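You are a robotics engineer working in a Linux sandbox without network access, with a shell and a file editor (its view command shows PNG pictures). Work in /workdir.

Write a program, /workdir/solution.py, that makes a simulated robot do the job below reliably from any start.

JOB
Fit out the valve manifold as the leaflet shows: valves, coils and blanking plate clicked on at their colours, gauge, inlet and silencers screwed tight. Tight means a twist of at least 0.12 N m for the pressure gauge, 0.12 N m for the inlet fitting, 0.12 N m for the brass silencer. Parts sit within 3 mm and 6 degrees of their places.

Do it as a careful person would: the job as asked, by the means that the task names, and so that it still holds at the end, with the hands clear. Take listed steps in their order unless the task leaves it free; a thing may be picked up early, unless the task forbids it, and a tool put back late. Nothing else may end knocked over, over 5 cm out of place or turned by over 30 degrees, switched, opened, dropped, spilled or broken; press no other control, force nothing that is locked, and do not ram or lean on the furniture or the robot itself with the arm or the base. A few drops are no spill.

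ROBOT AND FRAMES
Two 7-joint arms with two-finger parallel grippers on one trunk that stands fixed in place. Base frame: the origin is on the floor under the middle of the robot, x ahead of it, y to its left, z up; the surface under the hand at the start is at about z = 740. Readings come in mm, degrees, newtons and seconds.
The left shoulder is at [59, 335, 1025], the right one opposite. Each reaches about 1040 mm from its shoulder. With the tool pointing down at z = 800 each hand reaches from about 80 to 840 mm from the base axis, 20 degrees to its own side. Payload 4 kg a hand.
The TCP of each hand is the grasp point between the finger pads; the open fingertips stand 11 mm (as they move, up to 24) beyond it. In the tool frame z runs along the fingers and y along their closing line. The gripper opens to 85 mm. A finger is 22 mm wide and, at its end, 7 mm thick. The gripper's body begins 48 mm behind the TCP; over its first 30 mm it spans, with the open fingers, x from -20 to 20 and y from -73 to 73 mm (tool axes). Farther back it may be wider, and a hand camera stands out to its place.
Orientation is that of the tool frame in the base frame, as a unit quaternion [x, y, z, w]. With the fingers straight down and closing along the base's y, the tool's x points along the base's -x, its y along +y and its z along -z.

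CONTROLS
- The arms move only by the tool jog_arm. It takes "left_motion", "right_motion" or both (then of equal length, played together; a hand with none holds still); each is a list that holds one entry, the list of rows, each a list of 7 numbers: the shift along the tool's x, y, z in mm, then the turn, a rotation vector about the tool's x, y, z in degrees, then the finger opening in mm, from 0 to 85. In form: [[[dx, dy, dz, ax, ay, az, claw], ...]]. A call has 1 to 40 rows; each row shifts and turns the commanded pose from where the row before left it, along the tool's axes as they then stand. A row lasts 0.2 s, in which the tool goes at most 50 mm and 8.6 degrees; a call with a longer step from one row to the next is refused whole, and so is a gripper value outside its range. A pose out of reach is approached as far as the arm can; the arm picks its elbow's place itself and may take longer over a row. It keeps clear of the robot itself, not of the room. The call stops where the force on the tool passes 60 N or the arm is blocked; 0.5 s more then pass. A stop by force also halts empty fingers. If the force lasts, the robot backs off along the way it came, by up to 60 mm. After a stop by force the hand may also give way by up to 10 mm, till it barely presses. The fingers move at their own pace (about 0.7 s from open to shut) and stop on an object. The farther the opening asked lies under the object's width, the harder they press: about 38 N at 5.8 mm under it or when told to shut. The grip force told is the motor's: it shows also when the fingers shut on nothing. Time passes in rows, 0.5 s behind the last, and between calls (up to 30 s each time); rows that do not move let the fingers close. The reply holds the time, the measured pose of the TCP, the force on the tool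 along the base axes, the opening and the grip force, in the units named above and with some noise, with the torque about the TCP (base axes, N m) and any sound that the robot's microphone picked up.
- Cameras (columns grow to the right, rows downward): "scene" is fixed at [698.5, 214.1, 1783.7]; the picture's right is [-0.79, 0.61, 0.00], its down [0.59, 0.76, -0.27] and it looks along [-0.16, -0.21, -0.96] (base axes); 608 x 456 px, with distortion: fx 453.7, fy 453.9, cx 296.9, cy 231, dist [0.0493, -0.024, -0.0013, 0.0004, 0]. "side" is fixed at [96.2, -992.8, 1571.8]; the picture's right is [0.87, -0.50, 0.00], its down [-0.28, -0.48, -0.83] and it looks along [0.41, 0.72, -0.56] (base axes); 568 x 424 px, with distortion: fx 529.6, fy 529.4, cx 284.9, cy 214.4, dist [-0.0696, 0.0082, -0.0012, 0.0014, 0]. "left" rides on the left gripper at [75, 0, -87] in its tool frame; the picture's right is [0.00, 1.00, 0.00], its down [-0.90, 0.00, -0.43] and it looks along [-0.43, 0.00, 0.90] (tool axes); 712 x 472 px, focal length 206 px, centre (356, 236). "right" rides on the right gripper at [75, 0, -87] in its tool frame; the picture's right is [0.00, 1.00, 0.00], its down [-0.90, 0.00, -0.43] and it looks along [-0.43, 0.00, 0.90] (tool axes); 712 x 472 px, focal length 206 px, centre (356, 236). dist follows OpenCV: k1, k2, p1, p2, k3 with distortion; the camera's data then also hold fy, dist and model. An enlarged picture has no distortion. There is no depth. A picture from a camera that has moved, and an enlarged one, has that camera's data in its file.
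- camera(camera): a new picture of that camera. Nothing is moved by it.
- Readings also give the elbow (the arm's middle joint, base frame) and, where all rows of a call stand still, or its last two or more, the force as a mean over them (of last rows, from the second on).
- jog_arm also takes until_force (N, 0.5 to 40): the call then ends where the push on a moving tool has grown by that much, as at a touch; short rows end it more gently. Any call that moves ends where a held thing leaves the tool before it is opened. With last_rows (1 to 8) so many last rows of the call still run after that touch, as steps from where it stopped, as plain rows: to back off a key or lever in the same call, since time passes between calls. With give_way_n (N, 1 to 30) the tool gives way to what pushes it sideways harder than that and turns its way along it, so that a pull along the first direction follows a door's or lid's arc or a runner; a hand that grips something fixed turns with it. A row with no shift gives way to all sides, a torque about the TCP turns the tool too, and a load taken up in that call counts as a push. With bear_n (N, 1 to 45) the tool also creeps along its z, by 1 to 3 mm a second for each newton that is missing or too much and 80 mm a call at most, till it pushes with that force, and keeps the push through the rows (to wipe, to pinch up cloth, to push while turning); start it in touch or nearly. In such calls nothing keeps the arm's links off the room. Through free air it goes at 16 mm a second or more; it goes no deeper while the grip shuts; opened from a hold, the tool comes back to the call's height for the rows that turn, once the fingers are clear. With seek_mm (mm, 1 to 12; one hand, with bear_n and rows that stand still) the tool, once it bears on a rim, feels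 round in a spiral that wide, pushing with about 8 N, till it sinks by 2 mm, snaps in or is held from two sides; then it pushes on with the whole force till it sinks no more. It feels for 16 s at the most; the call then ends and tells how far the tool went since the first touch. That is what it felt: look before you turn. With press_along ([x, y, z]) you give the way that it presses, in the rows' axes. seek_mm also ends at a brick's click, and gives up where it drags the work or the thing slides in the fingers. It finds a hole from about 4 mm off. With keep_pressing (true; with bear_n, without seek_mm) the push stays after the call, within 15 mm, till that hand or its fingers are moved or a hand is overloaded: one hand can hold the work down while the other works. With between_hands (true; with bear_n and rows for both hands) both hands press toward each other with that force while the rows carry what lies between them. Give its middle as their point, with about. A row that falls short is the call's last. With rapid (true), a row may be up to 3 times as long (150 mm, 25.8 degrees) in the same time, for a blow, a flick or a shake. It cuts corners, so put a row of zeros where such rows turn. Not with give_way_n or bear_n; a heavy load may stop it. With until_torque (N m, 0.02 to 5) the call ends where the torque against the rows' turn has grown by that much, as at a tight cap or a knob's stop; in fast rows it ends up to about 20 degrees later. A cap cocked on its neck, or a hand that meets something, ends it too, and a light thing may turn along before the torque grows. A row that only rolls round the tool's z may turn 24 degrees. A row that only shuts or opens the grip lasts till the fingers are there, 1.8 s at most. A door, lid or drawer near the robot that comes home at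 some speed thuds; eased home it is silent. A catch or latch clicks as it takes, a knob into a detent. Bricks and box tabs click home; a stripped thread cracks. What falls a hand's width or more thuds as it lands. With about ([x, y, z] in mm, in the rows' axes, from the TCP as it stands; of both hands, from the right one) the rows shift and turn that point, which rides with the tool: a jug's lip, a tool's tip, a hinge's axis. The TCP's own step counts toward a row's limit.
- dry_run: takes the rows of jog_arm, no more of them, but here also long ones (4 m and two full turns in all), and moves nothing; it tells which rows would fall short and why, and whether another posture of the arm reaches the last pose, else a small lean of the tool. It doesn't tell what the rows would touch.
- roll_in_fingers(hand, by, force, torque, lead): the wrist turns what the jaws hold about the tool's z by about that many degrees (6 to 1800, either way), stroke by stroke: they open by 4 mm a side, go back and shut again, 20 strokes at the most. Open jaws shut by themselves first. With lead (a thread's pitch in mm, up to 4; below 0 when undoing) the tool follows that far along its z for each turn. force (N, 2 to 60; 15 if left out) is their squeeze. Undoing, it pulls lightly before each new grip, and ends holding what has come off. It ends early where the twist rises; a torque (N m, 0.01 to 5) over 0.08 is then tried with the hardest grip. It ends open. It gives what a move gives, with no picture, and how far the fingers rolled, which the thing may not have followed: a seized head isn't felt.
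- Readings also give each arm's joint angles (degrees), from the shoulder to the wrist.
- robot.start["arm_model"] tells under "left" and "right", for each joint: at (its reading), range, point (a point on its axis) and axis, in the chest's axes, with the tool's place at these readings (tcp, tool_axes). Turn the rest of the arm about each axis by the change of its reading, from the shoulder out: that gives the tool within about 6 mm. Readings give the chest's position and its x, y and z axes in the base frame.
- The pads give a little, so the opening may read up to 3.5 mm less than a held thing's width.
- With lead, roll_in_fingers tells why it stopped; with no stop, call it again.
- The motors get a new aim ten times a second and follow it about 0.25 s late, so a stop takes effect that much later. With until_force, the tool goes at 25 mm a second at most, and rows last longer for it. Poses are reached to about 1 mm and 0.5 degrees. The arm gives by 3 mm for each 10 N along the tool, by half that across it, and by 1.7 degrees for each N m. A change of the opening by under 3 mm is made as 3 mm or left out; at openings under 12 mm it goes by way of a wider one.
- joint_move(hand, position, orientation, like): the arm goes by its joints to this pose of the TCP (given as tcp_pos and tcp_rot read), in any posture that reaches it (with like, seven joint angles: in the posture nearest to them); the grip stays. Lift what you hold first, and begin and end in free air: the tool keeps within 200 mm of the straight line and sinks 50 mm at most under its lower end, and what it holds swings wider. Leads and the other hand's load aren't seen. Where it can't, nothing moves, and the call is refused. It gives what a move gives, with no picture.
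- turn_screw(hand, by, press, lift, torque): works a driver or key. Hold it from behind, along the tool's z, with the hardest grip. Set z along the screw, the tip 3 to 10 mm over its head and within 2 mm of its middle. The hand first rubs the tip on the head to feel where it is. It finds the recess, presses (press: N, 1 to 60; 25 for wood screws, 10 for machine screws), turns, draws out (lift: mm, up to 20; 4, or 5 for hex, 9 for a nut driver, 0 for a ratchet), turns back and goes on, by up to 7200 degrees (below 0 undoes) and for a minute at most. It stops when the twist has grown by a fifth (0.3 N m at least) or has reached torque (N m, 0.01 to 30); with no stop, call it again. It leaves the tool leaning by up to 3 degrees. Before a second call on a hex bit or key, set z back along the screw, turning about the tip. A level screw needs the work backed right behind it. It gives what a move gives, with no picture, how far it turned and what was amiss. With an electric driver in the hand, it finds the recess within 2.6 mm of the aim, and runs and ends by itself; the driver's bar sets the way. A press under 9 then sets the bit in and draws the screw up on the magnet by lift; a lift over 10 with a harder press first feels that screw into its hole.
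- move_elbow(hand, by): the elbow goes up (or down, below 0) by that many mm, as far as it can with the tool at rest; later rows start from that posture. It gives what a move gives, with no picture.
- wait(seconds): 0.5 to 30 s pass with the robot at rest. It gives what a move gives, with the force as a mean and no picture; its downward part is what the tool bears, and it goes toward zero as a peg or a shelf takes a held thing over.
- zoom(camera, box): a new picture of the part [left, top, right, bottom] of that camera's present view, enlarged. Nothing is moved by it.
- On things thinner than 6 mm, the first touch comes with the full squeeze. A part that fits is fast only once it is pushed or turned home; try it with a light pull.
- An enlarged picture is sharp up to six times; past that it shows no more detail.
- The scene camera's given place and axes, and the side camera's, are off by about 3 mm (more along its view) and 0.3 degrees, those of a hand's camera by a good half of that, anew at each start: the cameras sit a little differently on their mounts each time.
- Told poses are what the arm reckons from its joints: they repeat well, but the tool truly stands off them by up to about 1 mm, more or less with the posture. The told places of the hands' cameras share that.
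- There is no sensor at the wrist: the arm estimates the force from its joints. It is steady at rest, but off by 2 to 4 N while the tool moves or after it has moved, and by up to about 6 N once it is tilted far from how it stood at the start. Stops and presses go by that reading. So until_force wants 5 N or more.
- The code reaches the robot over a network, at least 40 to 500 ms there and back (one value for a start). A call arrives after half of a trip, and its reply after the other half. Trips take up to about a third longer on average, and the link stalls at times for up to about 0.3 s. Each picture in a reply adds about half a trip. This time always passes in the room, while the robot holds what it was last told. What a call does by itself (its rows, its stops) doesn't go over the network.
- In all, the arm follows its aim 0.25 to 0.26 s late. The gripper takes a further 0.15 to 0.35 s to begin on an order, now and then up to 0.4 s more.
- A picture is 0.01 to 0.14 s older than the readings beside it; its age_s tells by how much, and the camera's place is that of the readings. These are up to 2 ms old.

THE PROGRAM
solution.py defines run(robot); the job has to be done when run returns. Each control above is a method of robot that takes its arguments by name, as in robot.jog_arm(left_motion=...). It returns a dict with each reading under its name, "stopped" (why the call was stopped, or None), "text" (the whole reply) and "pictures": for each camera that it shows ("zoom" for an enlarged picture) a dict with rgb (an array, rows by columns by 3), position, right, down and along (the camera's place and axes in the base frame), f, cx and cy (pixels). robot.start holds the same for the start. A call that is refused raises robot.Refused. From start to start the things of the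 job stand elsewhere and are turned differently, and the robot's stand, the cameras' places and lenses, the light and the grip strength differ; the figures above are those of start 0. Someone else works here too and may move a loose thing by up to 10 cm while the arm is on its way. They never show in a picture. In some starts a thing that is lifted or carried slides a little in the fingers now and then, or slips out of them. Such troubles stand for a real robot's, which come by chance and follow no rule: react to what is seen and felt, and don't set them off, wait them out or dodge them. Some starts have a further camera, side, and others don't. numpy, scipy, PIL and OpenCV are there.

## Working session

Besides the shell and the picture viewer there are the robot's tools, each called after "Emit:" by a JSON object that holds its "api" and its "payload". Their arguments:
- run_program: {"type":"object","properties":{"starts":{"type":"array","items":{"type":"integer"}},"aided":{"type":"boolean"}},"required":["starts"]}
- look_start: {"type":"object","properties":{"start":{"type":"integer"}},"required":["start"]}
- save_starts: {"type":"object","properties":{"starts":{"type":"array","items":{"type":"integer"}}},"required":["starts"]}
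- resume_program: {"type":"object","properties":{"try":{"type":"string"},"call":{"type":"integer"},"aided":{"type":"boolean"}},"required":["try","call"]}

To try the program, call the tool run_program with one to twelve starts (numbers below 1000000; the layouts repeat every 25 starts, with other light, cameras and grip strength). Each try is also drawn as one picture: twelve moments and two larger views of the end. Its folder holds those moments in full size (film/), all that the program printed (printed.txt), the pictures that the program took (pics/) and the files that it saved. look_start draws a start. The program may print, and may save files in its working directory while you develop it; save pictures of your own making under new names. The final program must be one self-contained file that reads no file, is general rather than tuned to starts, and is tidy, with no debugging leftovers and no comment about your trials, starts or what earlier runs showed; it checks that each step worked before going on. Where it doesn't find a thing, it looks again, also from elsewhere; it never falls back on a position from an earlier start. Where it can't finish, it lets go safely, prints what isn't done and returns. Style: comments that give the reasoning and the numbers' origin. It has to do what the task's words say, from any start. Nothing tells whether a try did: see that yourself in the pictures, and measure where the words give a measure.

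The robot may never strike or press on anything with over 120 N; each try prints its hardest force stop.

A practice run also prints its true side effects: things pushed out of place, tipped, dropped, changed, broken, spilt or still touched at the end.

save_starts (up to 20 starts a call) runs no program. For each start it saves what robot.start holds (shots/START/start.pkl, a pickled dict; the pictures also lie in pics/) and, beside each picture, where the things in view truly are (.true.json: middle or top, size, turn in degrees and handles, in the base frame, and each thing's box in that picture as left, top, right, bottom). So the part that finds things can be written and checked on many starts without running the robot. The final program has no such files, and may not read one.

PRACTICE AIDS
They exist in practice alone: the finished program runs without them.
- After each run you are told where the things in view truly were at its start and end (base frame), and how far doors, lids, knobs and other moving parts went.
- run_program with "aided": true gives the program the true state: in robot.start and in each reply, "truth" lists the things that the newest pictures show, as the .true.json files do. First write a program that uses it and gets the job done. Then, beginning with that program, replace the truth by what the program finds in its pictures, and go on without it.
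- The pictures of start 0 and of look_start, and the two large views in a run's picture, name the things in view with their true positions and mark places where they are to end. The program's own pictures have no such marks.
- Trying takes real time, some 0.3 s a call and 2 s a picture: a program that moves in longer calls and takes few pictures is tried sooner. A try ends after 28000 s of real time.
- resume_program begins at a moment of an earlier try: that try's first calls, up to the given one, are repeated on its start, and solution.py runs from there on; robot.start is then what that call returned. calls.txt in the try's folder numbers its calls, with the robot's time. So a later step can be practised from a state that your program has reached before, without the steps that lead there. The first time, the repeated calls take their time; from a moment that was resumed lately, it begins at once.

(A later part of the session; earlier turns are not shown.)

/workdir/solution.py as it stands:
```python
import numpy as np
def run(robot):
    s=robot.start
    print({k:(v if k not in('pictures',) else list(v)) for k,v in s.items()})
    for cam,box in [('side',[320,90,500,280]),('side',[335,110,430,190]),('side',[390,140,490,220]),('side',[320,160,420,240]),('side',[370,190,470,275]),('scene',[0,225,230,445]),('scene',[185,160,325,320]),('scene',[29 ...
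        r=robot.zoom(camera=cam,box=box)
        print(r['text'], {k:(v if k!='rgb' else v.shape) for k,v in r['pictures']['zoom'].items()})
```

View /workdir/runs/002_start0/film.png

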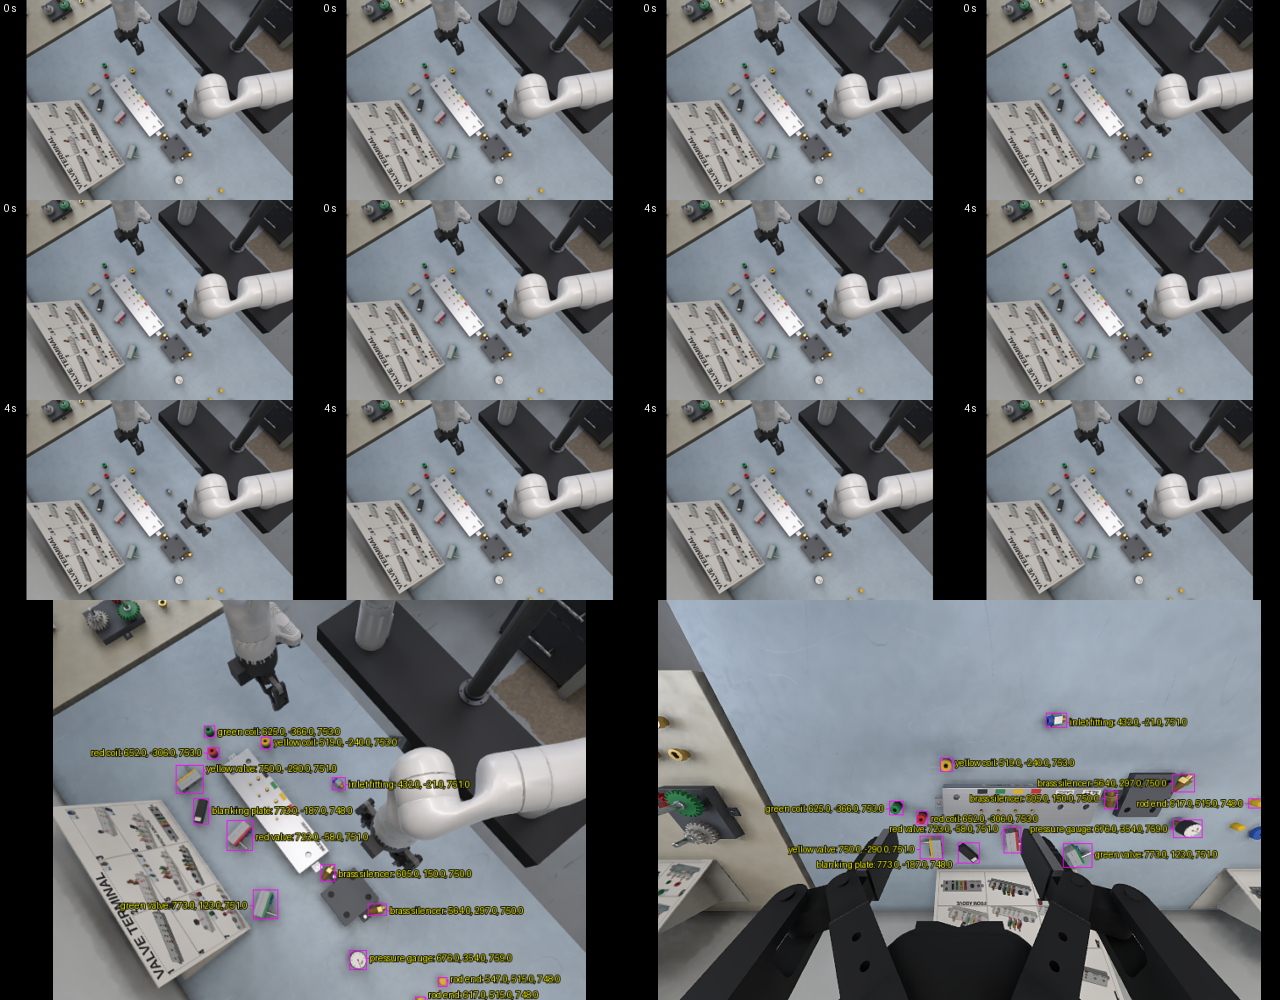

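View /workdir/runs/002_start0/pics/006_zoom.png

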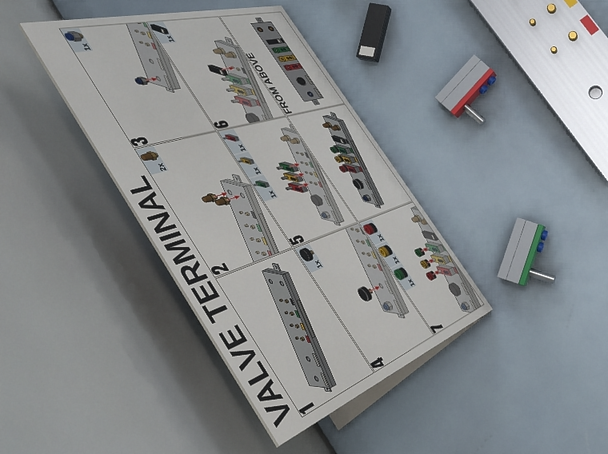

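View /workdir/runs/002_start0/pics/007_zoom.png

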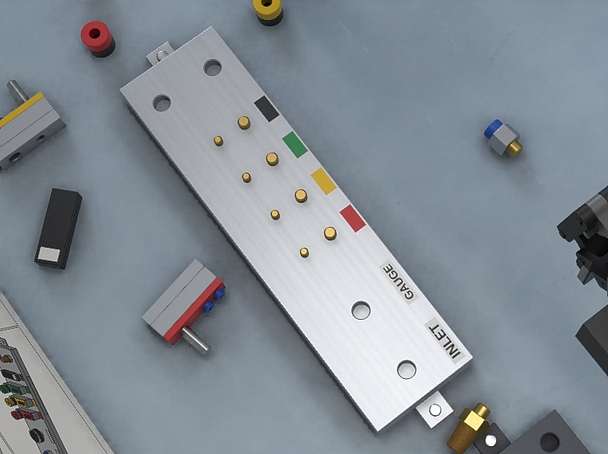

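View /workdir/runs/002_start0/pics/008_zoom.png

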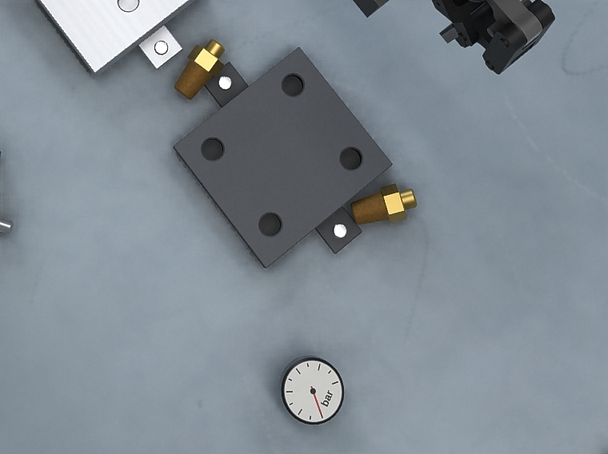

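View /workdir/runs/002_start0/pics/009_zoom.png

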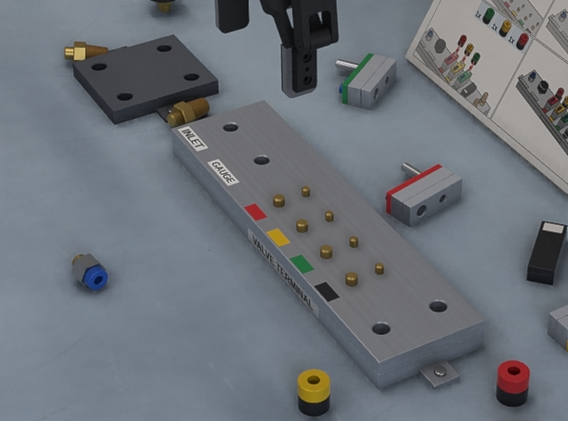

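```bash
cd /workdir; python3 - <<'E'
import json,glob,pickle
from PIL import Image
for s in range(13):
    d=pickle.load(open(f'shots/{s}/start.pkl','rb'))
    print('==',s,list(d['pictures']), d['left_tcp_pos'],d['right_tcp_pos'],d['chest position'],d['chest axes'][0], {k:(v['rgb'].shape[:2],v['f']) for k,v in d['pictures'].items()}, d['pictures']['scene']['position'])
    seen={}
    for f in glob.glob(f'shots/{s}/pics/*.true.json'):
        for t in json.load(open(f))['things']:
            seen[(t['name'],tuple(t['centre']))]=t
    for k in sorted(seen):
        t=seen[k]; print('   ',t['name'],t['centre'],t['yaw'],t['tilt'],t['foot_top_z'])
E
```

```text
== 0 ['scene', 'right', 'left', 'side'] [511.2, 184.3, 1030.1] [501.0, -211.3, 1043.4] [0.0, -0.0, 1024.8] [1.0, -0.0002, 0.0] {'scene': ((456, 608), 453.7), 'right': ((472, 712), 206.4), 'left': ((472, 712), 206.4), 'side': ((424, 568), 529.6)} [ 698.5  214.1 1783.7]
    blanking plate [773.0, -187.0, 748.0] 133.0 0 [740.0, 756.0]
    brass silencer [564.0, 297.0, 750.0] -23.0 98 [737.0, 763.0]
    brass silencer [605.0, 150.0, 750.0] -73.0 93 [734.0, 767.0]
    green coil [625.0, -366.0, 753.0] -122.0 0 [740.0, 766.0]
    green valve [773.0, 123.0, 751.0] 113.0 90 [740.0, 762.0]
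    inlet fitting [432.0, -21.0, 751.0] -83.0 90 [740.0, 762.0]
    pressure gauge [676.0, 354.0, 759.0] -153.0 0 [740.0, 779.0]
    red coil [652.0, -306.0, 753.0] 173.0 0 [740.0, 766.0]
    red valve [723.0, -58.0, 751.0] 90.0 90 [740.0, 762.0]
    rod end [547.0, 515.0, 748.0] -90.0 0 [740.0, 757.0]
    rod end [617.0, 515.0, 748.0] -90.0 0 [740.0, 757.0]
    yellow coil [519.0, -240.0, 753.0] 19.0 0 [740.0, 766.0]
    yellow valve [750.0, -290.0, 751.0] -101.0 90 [740.0, 762.0]
== 1 ['scene', 'right', 'left', 'side'] [516.5, 168.4, 1016.8] [474.3, -266.1, 1019.9] [0.0, -0.1, 1024.9] [1.0, -0.0002, 0.0] {'scene': ((456, 608), 492.2), 'right': ((472, 712), 206.4), 'left': ((472, 712), 206.4), 'side': ((424, 568), 472.0)} [ 285.7   11.7 1782.3]
    blanking plate [687.0, -46.0, 748.0] -74.0 0 [740.0, 756.0]
    brass silencer [386.0, 270.0, 750.0] -101.0 98 [737.0, 763.0]
    brass silencer [462.0, 227.0, 750.0] -93.0 98 [737.0, 763.0]
    green coil [509.0, -309.0, 753.0] 48.0 0 [740.0, 766.0]
    green valve [671.0, 143.0, 751.0] 87.0 90 [740.0, 762.0]
    inlet fitting [460.0, 64.0, 751.0] -169.0 90 [740.0, 762.0]
    pressure gauge [576.0, 392.0, 759.0] -46.0 0 [740.0, 779.0]
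    red coil [639.0, -226.0, 753.0] -40.0 0 [740.0, 766.0]
    red valve [688.0, 29.0, 751.0] 95.0 90 [740.0, 762.0]
    yellow coil [569.0, -261.0, 753.0] 60.0 0 [740.0, 766.0]
    yellow valve [708.0, -96.0, 769.0] -94.0 0 [740.0, 798.0]
== 2 ['scene', 'right', 'left', 'side'] [439.7, 134.7, 1084.3] [454.9, -298.2, 1034.2] [-0.1, -0.0, 1025.0] [1.0, -0.0002, 0.0] {'scene': ((456, 608), 396.5), 'right': ((472, 712), 206.4), 'left': ((472, 712), 206.4), 'side': ((424, 568), 529.6)} [ 386.4 -427.5 1790.6]
    blanking plate [732.0, -187.0, 748.0] 169.0 0 [740.0, 756.0]
    brass silencer [473.0, 167.0, 750.0] -178.0 98 [737.0, 763.0]
    brass silencer [518.0, 63.0, 750.0] 52.0 98 [737.0, 763.0]
    green coil [586.0, -542.0, 753.0] 151.0 0 [740.0, 766.0]
    green valve [772.0, 4.0, 751.0] 54.0 90 [740.0, 762.0]
    inlet fitting [663.0, 283.0, 751.0] 154.0 90 [740.0, 762.0]
    pressure gauge [635.0, 116.0, 759.0] -113.0 0 [740.0, 779.0]
    red coil [539.0, -311.0, 753.0] -113.0 0 [740.0, 766.0]
    red valve [742.0, -99.0, 751.0] -102.0 90 [740.0, 762.0]
    yellow coil [413.0, -352.0, 753.0] 93.0 0 [740.0, 766.0]
    yellow valve [694.0, -361.0, 751.0] 16.0 90 [740.0, 762.0]
== 3 ['scene', 'right', 'left', 'side'] [420.5, 185.4, 1081.8] [424.7, -176.1, 1097.4] [0.0, 0.1, 1024.9] [1.0, 0.0, 0.0] {'scene': ((456, 608), 472.2), 'right': ((472, 712), 206.4), 'left': ((472, 712), 206.4), 'side': ((424, 568), 487.3)} [ 299.   -22.5 1788.9]
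    blanking plate [760.0, -56.0, 748.0] -66.0 0 [740.0, 756.0]
    brass silencer [416.0, 231.0, 750.0] 1.0 98 [737.0, 763.0]
    brass silencer [564.0, 212.0, 750.0] -27.0 98 [737.0, 763.0]
    green coil [680.0, -341.0, 753.0] -32.0 0 [740.0, 766.0]
    green valve [757.0, 197.0, 751.0] -52.0 90 [740.0, 762.0]
    inlet fitting [491.0, 39.0, 751.0] -90.0 90 [740.0, 762.0]
    pressure gauge [700.0, 316.0, 759.0] 137.0 0 [740.0, 779.0]
    red coil [526.0, -114.0, 753.0] -135.0 0 [740.0, 766.0]
    red valve [716.0, 35.0, 751.0] -19.0 90 [740.0, 762.0]
    yellow coil [434.0, -207.0, 753.0] -135.0 0 [740.0, 766.0]
    yellow valve [765.0, -145.0, 751.0] 97.0 90 [740.0, 762.0]
== 4 ['scene', 'right', 'left', 'side'] [510.0, 185.6, 1030.8] [473.2, -267.1, 1086.3] [-0.1, 0.0, 1024.8] [1.0, -0.0002, 0.0] {'scene': ((456, 608), 512.2), 'right': ((472, 712), 206.4), 'left': ((472, 712), 206.4), 'side': ((424, 568), 453.8)} [ 386.1  -89.6 1774.7]
    blanking plate [764.0, -166.0, 748.0] -136.0 0 [740.0, 756.0]
    brass silencer [372.0, 123.0, 750.0] -170.0 98 [737.0, 763.0]
    brass silencer [468.0, 231.0, 750.0] -58.0 98 [737.0, 763.0]
    green coil [416.0, -332.0, 753.0] 127.0 0 [740.0, 766.0]
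    green valve [729.0, 76.0, 769.0] -98.0 0 [740.0, 798.0]
    inlet fitting [694.0, 184.0, 751.0] 28.0 90 [740.0, 762.0]
    pressure gauge [632.0, 260.0, 766.0] -90.0 0 [747.0, 786.0]
    red coil [654.0, -315.0, 753.0] 17.0 0 [740.0, 766.0]
    red valve [753.0, -50.0, 751.0] 45.0 90 [740.0, 762.0]
    rod end [547.0, 515.0, 748.0] -90.0 0 [740.0, 757.0]
    rod end [617.0, 515.0, 748.0] -90.0 0 [740.0, 757.0]
    yellow coil [451.0, -245.0, 753.0] -84.0 0 [740.0, 766.0]
    yellow valve [727.0, -252.0, 751.0] -175.0 90 [740.0, 762.0]
== 5 ['scene', 'right', 'left', 'side'] [418.2, 192.0, 1081.8] [505.2, -199.6, 1026.7] [0.1, -0.2, 1024.9] [1.0, -0.0002, 0.0] {'scene': ((456, 608), 452.0), 'right': ((472, 712), 206.4), 'left': ((472, 712), 206.4), 'side': ((424, 568), 449.4)} [ 337.7   51.1 1747.2]
    blanking plate [746.0, -59.0, 748.0] -92.0 0 [740.0, 756.0]
    brass silencer [493.0, 265.0, 750.0] 44.0 98 [737.0, 763.0]
    brass silencer [537.0, 195.0, 750.0] 106.0 98 [737.0, 763.0]
    green coil [526.0, -262.0, 753.0] -71.0 0 [740.0, 766.0]
    green valve [749.0, 103.0, 751.0] -140.0 90 [740.0, 762.0]
    inlet fitting [520.0, 17.0, 751.0] -118.0 90 [740.0, 762.0]
    pressure gauge [702.0, 257.0, 759.0] 114.0 0 [740.0, 779.0]
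    red coil [727.0, -264.0, 753.0] 18.0 0 [740.0, 766.0]
    red valve [750.0, -3.0, 751.0] -160.0 90 [740.0, 762.0]
    yellow coil [503.0, -73.0, 753.0] -173.0 0 [740.0, 766.0]
    yellow valve [733.0, -125.0, 751.0] -1.0 90 [740.0, 762.0]
== 6 ['scene', 'right', 'left', 'side'] [456.4, 294.3, 1058.4] [519.7, -157.2, 1011.6] [-0.1, 0.0, 1024.7] [1.0, -0.0002, 0.0] {'scene': ((456, 608), 395.6), 'right': ((472, 712), 206.4), 'left': ((472, 712), 206.4), 'side': ((424, 568), 409.4)} [ 284.2  -23.5 1745.9]
    blanking plate [656.0, 14.0, 748.0] 173.0 0 [740.0, 756.0]
    brass silencer [472.0, 324.0, 750.0] -125.0 98 [737.0, 763.0]
    brass silencer [530.0, 410.0, 750.0] -114.0 98 [737.0, 763.0]
    green coil [637.0, -200.0, 753.0] -17.0 0 [740.0, 766.0]
    green valve [668.0, 249.0, 769.0] 56.0 0 [740.0, 798.0]
    inlet fitting [469.0, 151.0, 751.0] -55.0 90 [740.0, 762.0]
    leaflet [886.0, 30.0, 873.0] -90.0 0 [740.0, 1005.0]
    pressure gauge [611.0, 367.0, 759.0] 122.0 0 [740.0, 779.0]
    red coil [466.0, -154.0, 753.0] 46.0 0 [740.0, 766.0]
    red valve [716.0, 142.0, 751.0] -12.0 90 [740.0, 762.0]
    rod end [497.0, 615.0, 748.0] -90.0 0 [740.0, 757.0]
    yellow coil [424.0, -259.0, 753.0] 70.0 0 [740.0, 766.0]
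    yellow valve [707.0, -117.0, 751.0] -16.0 90 [740.0, 762.0]
== 7 ['scene', 'right', 'left', 'side'] [538.0, 75.3, 1013.7] [464.8, -282.4, 1021.3] [-0.1, -0.0, 1024.9] [1.0, -0.0002, 0.0] {'scene': ((456, 608), 442.9), 'right': ((472, 712), 206.4), 'left': ((472, 712), 206.4), 'side': ((424, 568), 462.9)} [ 265.2    5.5 1751.4]
    blanking plate [757.0, -135.0, 748.0] 74.0 0 [740.0, 756.0]
    brass silencer [465.0, 137.0, 750.0] -27.0 98 [737.0, 763.0]
    brass silencer [578.0, 89.0, 750.0] -115.0 98 [737.0, 763.0]
    green coil [681.0, -401.0, 753.0] 17.0 0 [740.0, 766.0]
    green valve [709.0, 111.0, 751.0] 120.0 90 [740.0, 762.0]
    inlet fitting [526.0, -165.0, 751.0] -7.0 90 [740.0, 762.0]
    pressure gauge [618.0, 243.0, 759.0] -146.0 0 [740.0, 779.0]
    red coil [685.0, -352.0, 753.0] 77.0 0 [740.0, 766.0]
    red valve [700.0, -50.0, 751.0] 142.0 90 [740.0, 762.0]
    yellow coil [512.0, -253.0, 753.0] -77.0 0 [740.0, 766.0]
    yellow valve [778.0, -230.0, 751.0] 9.0 90 [740.0, 762.0]
== 8 ['scene', 'right', 'left', 'side'] [526.6, 133.4, 1004.8] [487.2, -239.6, 1031.1] [0.0, -0.1, 1024.9] [1.0, -0.0002, 0.0] {'scene': ((456, 608), 613.2), 'right': ((472, 712), 206.4), 'left': ((472, 712), 206.4), 'side': ((424, 568), 504.5)} [  16.8 -104.5 2058.4]
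    blanking plate [702.0, -64.0, 748.0] 116.0 0 [740.0, 756.0]
    brass silencer [373.0, 162.0, 750.0] 110.0 98 [737.0, 763.0]
    brass silencer [518.0, 206.0, 750.0] -96.0 98 [737.0, 763.0]
    green coil [435.0, -378.0, 753.0] 178.0 0 [740.0, 766.0]
    green valve [716.0, 117.0, 751.0] -108.0 90 [740.0, 762.0]
    inlet fitting [711.0, 14.0, 751.0] -104.0 90 [740.0, 762.0]
    leaflet [886.0, -20.0, 873.0] -90.0 0 [740.0, 1005.0]
    pressure gauge [665.0, 262.0, 759.0] 67.0 0 [740.0, 779.0]
    red coil [471.0, -286.0, 753.0] 21.0 0 [740.0, 766.0]
    red valve [729.0, -101.0, 751.0] -49.0 90 [740.0, 762.0]
    yellow coil [448.0, -94.0, 753.0] -54.0 0 [740.0, 766.0]
    yellow valve [694.0, -208.0, 751.0] 172.0 90 [740.0, 762.0]
== 9 ['scene', 'right', 'left', 'side'] [451.9, 86.7, 1069.2] [482.2, -251.2, 1059.4] [0.1, 0.0, 1025.0] [1.0, -0.0002, 0.0] {'scene': ((456, 608), 442.9), 'right': ((472, 712), 206.4), 'left': ((472, 712), 206.4), 'side': ((424, 568), 460.5)} [ 579.9  110.3 1793.2]
    blanking plate [724.0, -171.0, 748.0] 109.0 0 [740.0, 756.0]
    brass silencer [500.0, -3.0, 750.0] -173.0 98 [737.0, 763.0]
    brass silencer [569.0, 272.0, 750.0] -164.0 98 [737.0, 763.0]
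    green coil [502.0, -382.0, 753.0] -82.0 0 [740.0, 766.0]
    green valve [773.0, -55.0, 751.0] -173.0 90 [740.0, 762.0]
    inlet fitting [741.0, 79.0, 751.0] 173.0 90 [740.0, 762.0]
    pressure gauge [741.0, 199.0, 759.0] 76.0 0 [740.0, 779.0]
    red coil [655.0, -376.0, 753.0] -112.0 0 [740.0, 766.0]
    red valve [754.0, -107.0, 751.0] -29.0 90 [740.0, 762.0]
    yellow coil [574.0, -384.0, 753.0] 152.0 0 [740.0, 766.0]
    yellow valve [762.0, -339.0, 751.0] 39.0 90 [740.0, 762.0]
== 10 ['scene', 'right', 'left', 'side'] [421.5, 184.5, 1094.6] [434.0, -151.1, 1053.2] [-0.1, 0.1, 1024.9] [1.0, -0.0002, 0.0] {'scene': ((456, 608), 513.6), 'right': ((472, 712), 206.4), 'left': ((472, 712), 206.4), 'side': ((424, 568), 464.1)} [ 317.9 -195.4 1818.6]
    blanking plate [759.0, -85.0, 748.0] 30.0 0 [740.0, 756.0]
    brass silencer [392.0, 149.0, 750.0] 64.0 98 [737.0, 763.0]
    brass silencer [638.0, 360.0, 750.0] 117.0 98 [737.0, 763.0]
    green coil [682.0, -400.0, 753.0] 0.0 0 [740.0, 766.0]
    green valve [723.0, 193.0, 751.0] 10.0 90 [740.0, 762.0]
    inlet fitting [436.0, 334.0, 751.0] 38.0 90 [740.0, 762.0]
    pressure gauge [709.0, 276.0, 759.0] -69.0 0 [740.0, 779.0]
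    red coil [677.0, -251.0, 753.0] -109.0 0 [740.0, 766.0]
    red valve [745.0, 23.0, 769.0] -102.0 0 [740.0, 798.0]
    yellow coil [601.0, -266.0, 753.0] 74.0 0 [740.0, 766.0]
    yellow valve [757.0, -205.0, 751.0] -2.0 90 [740.0, 762.0]
== 11 ['scene', 'right', 'left', 'side'] [413.8, 200.2, 1096.2] [498.5, -217.5, 1049.2] [0.1, 0.0, 1024.7] [1.0, -0.0002, 0.0] {'scene': ((456, 608), 522.1), 'right': ((472, 712), 206.4), 'left': ((472, 712), 206.4), 'side': ((424, 568), 495.5)} [ 631.5   -4.9 1750.6]
    blanking plate [663.0, -69.0, 748.0] -17.0 0 [740.0, 756.0]
    brass silencer [485.0, 230.0, 750.0] 78.0 98 [737.0, 763.0]
    brass silencer [540.0, 252.0, 752.0] -91.0 81 [738.0, 766.0]
    green coil [542.0, -279.0, 753.0] -5.0 0 [740.0, 766.0]
    green valve [705.0, 163.0, 751.0] -165.0 90 [740.0, 762.0]
    inlet fitting [734.0, 274.0, 751.0] 55.0 90 [740.0, 762.0]
    pressure gauge [582.0, 360.0, 766.0] -90.0 0 [747.0, 786.0]
    red coil [592.0, -254.0, 753.0] 155.0 0 [740.0, 766.0]
    red valve [737.0, 18.0, 751.0] -24.0 90 [740.0, 762.0]
    yellow coil [355.0, -159.0, 753.0] 176.0 0 [740.0, 766.0]
    yellow valve [724.0, -168.0, 751.0] -135.0 90 [740.0, 762.0]
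== 12 ['scene', 'right', 'left', 'side'] [525.8, 349.3, 1035.1] [444.8, -117.0, 1076.3] [0.1, 0.0, 1024.9] [1.0, 0.0, 0.0] {'scene': ((456, 608), 499.2), 'right': ((472, 712), 206.4), 'left': ((472, 712), 206.4), 'side': ((424, 568), 529.6)} [ 359.7   27.6 1797.7]
    blanking plate [725.0, 4.0, 748.0] -117.0 0 [740.0, 756.0]
    blue cap [497.0, 690.0, 745.0] -90.0 0 [740.0, 751.0]
    blue cap [577.0, 690.0, 745.0] -90.0 0 [740.0, 751.0]
    brass silencer [409.0, 237.0, 750.0] 74.0 98 [737.0, 763.0]
    brass silencer [516.0, 400.0, 750.0] 146.0 98 [737.0, 763.0]
    green coil [420.0, -322.0, 753.0] 153.0 0 [740.0, 766.0]
    green valve [723.0, 192.0, 751.0] -1.0 90 [740.0, 762.0]
    inlet fitting [644.0, 242.0, 751.0] -53.0 90 [740.0, 762.0]
    pressure gauge [723.0, 316.0, 759.0] -168.0 0 [740.0, 779.0]
    red coil [469.0, -175.0, 753.0] 39.0 0 [740.0, 766.0]
    red valve [710.0, 95.0, 751.0] 165.0 90 [740.0, 762.0]
    rod end [497.0, 615.0, 748.0] -90.0 0 [740.0, 757.0]
    rod end [567.0, 615.0, 748.0] -90.0 0 [740.0, 757.0]
    rod end [637.0, 615.0, 748.0] -90.0 0 [740.0, 757.0]
    yellow coil [407.0, -31.0, 753.0] -152.0 0 [740.0, 766.0]
    yellow valve [727.0, -59.0, 751.0] 98.0 90 [740.0, 762.0]
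```

```bash
cd /workdir; mkdir -p v; python3 - <<'E'
import pickle
from PIL import Image
ims=[Image.fromarray(pickle.load(open(f'shots/{s}/start.pkl','rb'))['pictures']['scene']['rgb']) for s in range(1,13)]
for j in range(2):
    W=Image.new('RGB',(3*640,2*480))
    for i,im in enumerate(ims[6*j:6*j+6]):
        im=im.copy(); im.thumbnail((640,480)); W.paste(im,((i%3)*640,(i//3)*480))
    W.save(f'v/scenes{j}.png')
E
```

```text
(no output)
```

View /workdir/v/scenes0.png

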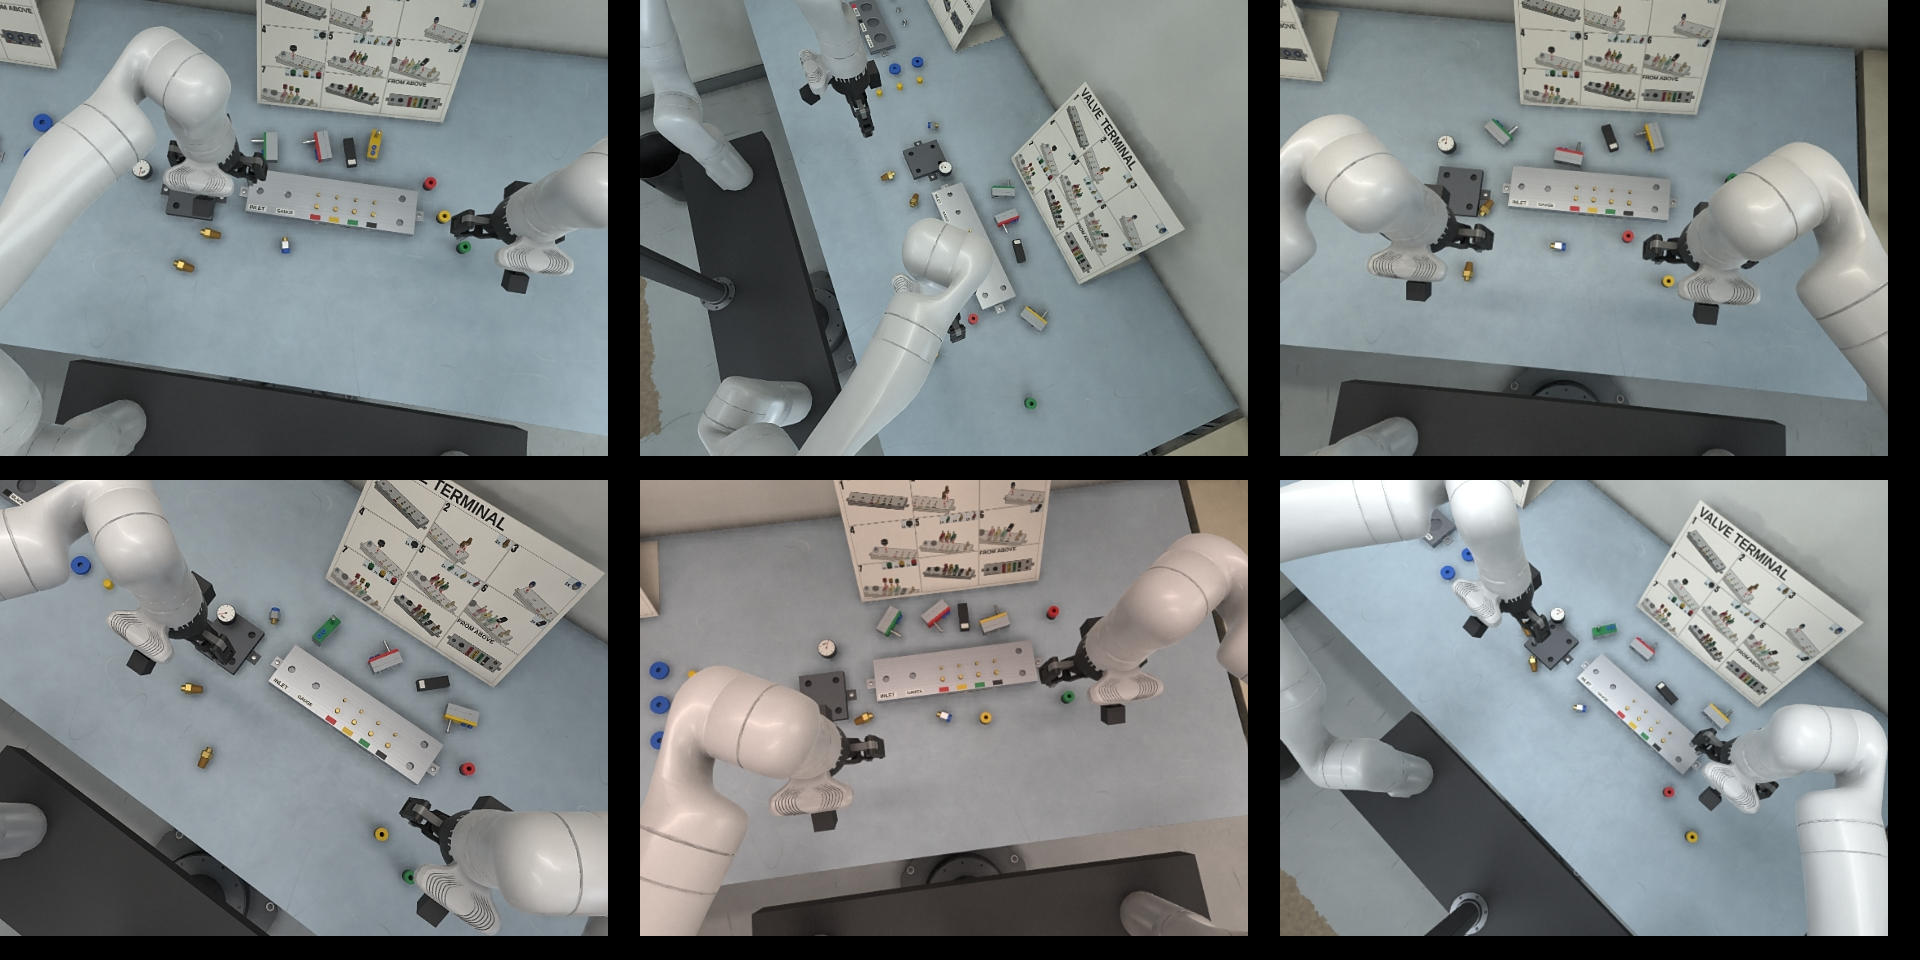

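View /workdir/v/scenes1.png

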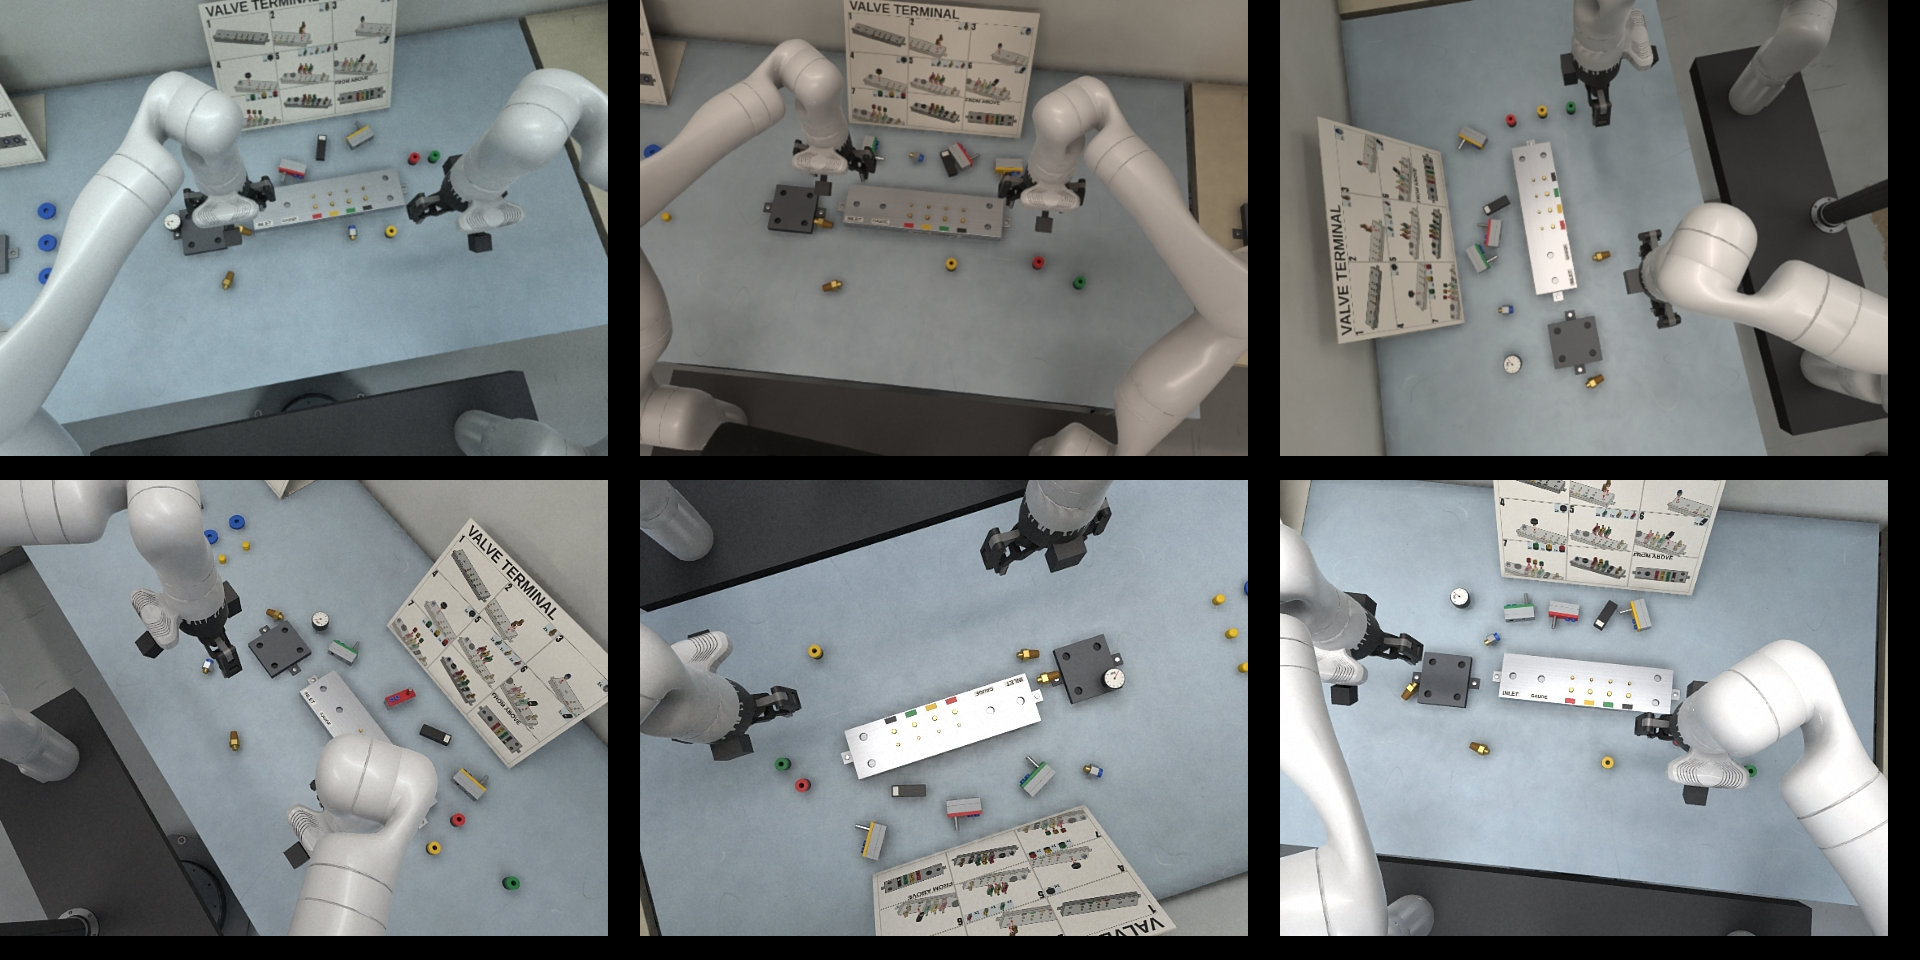

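```bash
cd /workdir; mkdir -p dev; cat > dev/lib0.py <<'E'
import numpy as np, time
from scipy.spatial.transform import Rotation as Rot
CAM_P=np.array([75.,0,-87]); 
def unit(v): v=np.asarray(v,float); return v/np.linalg.norm(v)
def frame(z,y):
    z=unit(z); y=np.asarray(y,float); y=unit(y-z*(y@z)); return np.column_stack([np.cross(y,z),y,z])
DOWN=frame([0,0,-1],[0,1,0])
def rz(a): return Rot.from_euler('z',a,degrees=True).as_matrix()
def rot(ax,a): return Rot.from_rotvec(unit(ax)*np.radians(a)).as_matrix()
class Arm:
    def __init__(s,robot,side):
        s.robot=robot; s.side=side; s.take(robot.start); s.claw=s.width
    def take(s,r):
        s.r=r; s.p=np.array(r[s.side+'_tcp_pos']); s.R=Rot.from_quat(r[s.side+'_tcp_rot']).as_matrix(); s.width=r[s.side+'_width']; s.F=np.array(r[s.side+'_contact_force']); s.q=r[s.side+'_joint angles']
    def rows(s,p0,R0,p,R,claw,v=40,w=8):
        rv=Rot.from_matrix(R0.T@R).as_rotvec(degrees=True)
        n=max(1,int(np.ceil(max(np.linalg.norm(p-p0)/v,np.linalg.norm(rv)/w))))
        out=[]; Rk=R0
        for k in range(n):
            out.append([*(Rk.T@(p-p0)/n),*(rv/n),claw]); Rk=Rk@Rot.from_rotvec(rv/n,degrees=True).as_matrix()
        return [[float(x) for x in r] for r in out]
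    def jog(s,rows,**kw):
        t=time.time(); r=s.robot.jog_arm(**{s.side+'_motion':[rows]},**kw); s.take(r); return r
    def go(s,p,R=None,claw=None,v=40,w=8,**kw):
        p=np.asarray(p,float); R=s.R if R is None else R
        if claw is not None: s.claw=claw
        rows=s.rows(s.p,s.R,p,R,s.claw,v,w)
        for i in range(0,len(rows),40): r=s.jog(rows[i:i+40],**kw)
        print(s.side,'go',p.round(1),'got',s.p,'rot err',Rot.from_matrix(R.T@s.R).as_rotvec(degrees=True).round(2),'F',s.F,'w',s.width,'q',s.q,r['stopped'],list(r['pictures']))
        return r
def proj(c,P):
    d=np.asarray(P,float)-c['position']; z=d@c['along']
    return np.stack([c['cx']+c['f']*(d@c['right'])/z,c['cy']+c['f']*(d@c['down'])/z],-1)
def zoom_at(robot,name,c,P,k=6):
    h,w=c['rgb'].shape[:2]; u,v=proj(c,P); bw,bh=w/k/2,h/k/2
    u=np.clip(u,bw,w-bw); v=np.clip(v,bh,h-bh)
    return robot.zoom(camera=name,box=[int(u-bw),int(v-bh),int(u+bw),int(v+bh)])['pictures']['zoom']
E
cat dev/lib0.py > solution.py; cat >> solution.py <<'E'
def run(robot):
    A=Arm(robot,'right'); L=Arm(robot,'left')
    L.go([400,400,1050])
    R=rot([0,1,0],-50)@DOWN
    r=A.go([680,-70,1020],R)
    print(r['text'])
    c=robot.camera(camera='right')['pictures']['right']
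    h,w=c['rgb'].shape[:2]
    print(proj(c,[[886,-70,873],[830,-70,740],[930,-70,1005]]))
    zoom_at(robot,'right',c,[880,-70,873],2)
    for z,x in ((945,905),(865,875),(785,845)):
        for y in (50,-70,-190):
            zoom_at(robot,'right',c,[x,y,z],5)
E
```

```text
(no output)
```

Emit:
{"api": "run_program", "payload": {"starts": [0], "aided": true}}

```text
start 0: the program ran to its end; ended at 9 s after 13 calls; force stops 0; side effects: none; picture: runs/003_start0/film.png
truly, at the start (base frame, mm): inlet fitting middle [432.0, -21.0, 751.0], turned -83.0 degrees; pressure gauge middle [676.0, 354.0, 759.0], turned -153.0 degrees; brass silencer middle [564.0, 297.0, 750.0], turned -23.0 degrees; brass silencer middle [605.0, 150.0, 750.0], turned -73.0 degrees; red valve middle [723.0, -58.0, 751.0], turned 90.0 degrees; yellow valve middle [750.0, -290.0, 751.0], turned -101.0 degrees; green valve middle [773.0, 123.0, 751.0], turned 113.0 degrees; blanking plate middle [773.0, -187.0, 748.0], turned 133.0 degrees; red coil middle [652.0, -306.0, 753.0], turned 173.0 degrees; yellow coil middle [519.0, -240.0, 753.0], turned 19.0 degrees; green coil middle [625.0, -366.0, 753.0], turned -122.0 degrees; rod end middle [547.0, 515.0, 748.0], turned -90.0 degrees; rod end middle [617.0, 515.0, 748.0], turned -90.0 degrees
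truly, at the end (base frame, mm): inlet fitting middle [432.0, -21.0, 751.0], turned -83.0 degrees; pressure gauge middle [676.0, 354.0, 759.0], turned -153.0 degrees; brass silencer middle [564.0, 297.0, 750.0], turned -23.0 degrees; brass silencer middle [605.0, 150.0, 750.0], turned -73.0 degrees; red valve middle [723.0, -58.0, 751.0], turned 90.0 degrees; yellow valve middle [750.0, -290.0, 751.0], turned -101.0 degrees; green valve middle [773.0, 123.0, 751.0], turned 113.0 degrees; blanking plate middle [773.0, -187.0, 748.0], turned 133.0 degrees; red coil middle [652.0, -306.0, 753.0], turned 173.0 degrees; yellow coil middle [519.0, -240.0, 753.0], turned 19.0 degrees; green coil middle [625.0, -366.0, 753.0], turned -122.0 degrees; leaflet middle [936.0, -70.0, 873.0], turned -90.0 degrees; rod end middle [547.0, 515.0, 748.0], turned -90.0 degrees; blue cap middle [547.0, 590.0, 745.0], turned -90.0 degrees; rod end middle [617.0, 515.0, 748.0], turned -90.0 degrees; blue cap middle [627.0, 590.0, 745.0], turned -90.0 degrees
left go [ 400.  400. 1050.] got [ 399.3  400.1 1049.7] rot err [ 0.11 -0.11 -0.  ] F [ 0.4 -0.7  0. ] w 85.0 q [-66.2, 15.6, -68.1, 98.2, 14.8, 76.2, 175.5] None []
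right go [ 680.  -70. 1020.] got [ 679.9  -69.5 1019.8] rot err [-0.01  0.31  0.26] F [-0.1 -0.2 -0.1] w 85.0 q [25.1, 29.6, -13.4, 94.5, 73.5, 33.4, 88.8] None []
t: 4.7
left_tcp_pos: [399.7, 400.3, 1049.6]
left_tcp_rot: [0.001, 1.0, 0.0, 0.0]
left_contact_force: [0.9, -0.1, 0.3]
left_torque: [0.02, 0.12, 0.02]
left_width: 85.0
left_finger_force: 0.1
left_joint angles: [-65.8, 15.6, -67.8, 98.1, 14.9, 76.3, 175.3]
left_elbow: [94.9, 431.9, 1432.2]
right_tcp_pos: [679.9, -69.5, 1019.8]
right_tcp_rot: [0.002, 0.907, 0.001, 0.42]
right_contact_force: [-0.1, -0.2, -0.1]
right_torque: [0.03, 0.25, 0.53]
right_width: 85.0
right_finger_force: 0.0
right_joint angles: [25.1, 29.6, -13.4, 94.5, 73.5, 33.4, 88.8]
right_elbow: [248.8, -247.1, 1390.9]
right joints allow a turn about the tool's z of: [360.0, -90.0]
chest position: [0.0, -0.0, 1024.8]
chest axes: [[1.0, 0.0001, 0.0], [-0.0001, 1.0, 0.0], [0.0, 0.0, 1.0]]
[[355.67971262 201.36393537]
 [355.26834707 109.2067667 ]
 [356.02121421 282.57855987]]
```

```bash
cd /workdir; ls runs/003_start0/pics; cat > dev/mont.py <<'E'
import sys
from PIL import Image, ImageDraw
def mont(out,files,cols=3,scale=1.0,rot=0):
    ims=[Image.open(f).convert('RGB') for f in files]
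    w=max(i.width for i in ims); h=max(i.height for i in ims); w=int(w*scale); h=int(h*scale)
    rows=(len(ims)+cols-1)//cols
    W=Image.new('RGB',(cols*w,rows*h))
    for i,im in enumerate(ims):
        im=im.resize((int(im.width*scale),int(im.height*scale)),Image.LANCZOS)
        if rot: im=im.rotate(rot)
        ImageDraw.Draw(im).text((3,3),files[i].split('/')[-1],fill=(255,0,255))
        W.paste(im,((i%cols)*w,(i//cols)*h))
    W.save(out)
if __name__=='__main__':
    mont(sys.argv[1],sys.argv[5:],int(sys.argv[2]),float(sys.argv[3]),int(sys.argv[4]))
E
python3 dev/mont.py v/a.png 3 0.9 180 $(ls runs/003_start0/pics/*zoom.png | tail -9); python3 dev/mont.py v/b.png 1 1.5 180 $(ls runs/003_start0/pics/*zoom.png | head -1)
```

```text
000_left.json
000_left.png
000_right.json
000_right.png
000_scene.json
000_scene.png
000_side.json
000_side.png
003_right.json
003_right.png
004_zoom.json
004_zoom.png
006_zoom.json
006_zoom.png
007_zoom.json
007_zoom.png
008_zoom.json
008_zoom.png
009_zoom.json
009_zoom.png
010_zoom.json
010_zoom.png
011_zoom.json
011_zoom.png
012_zoom.json
012_zoom.png
013_zoom.json
013_zoom.png
014_zoom.json
014_zoom.png
```

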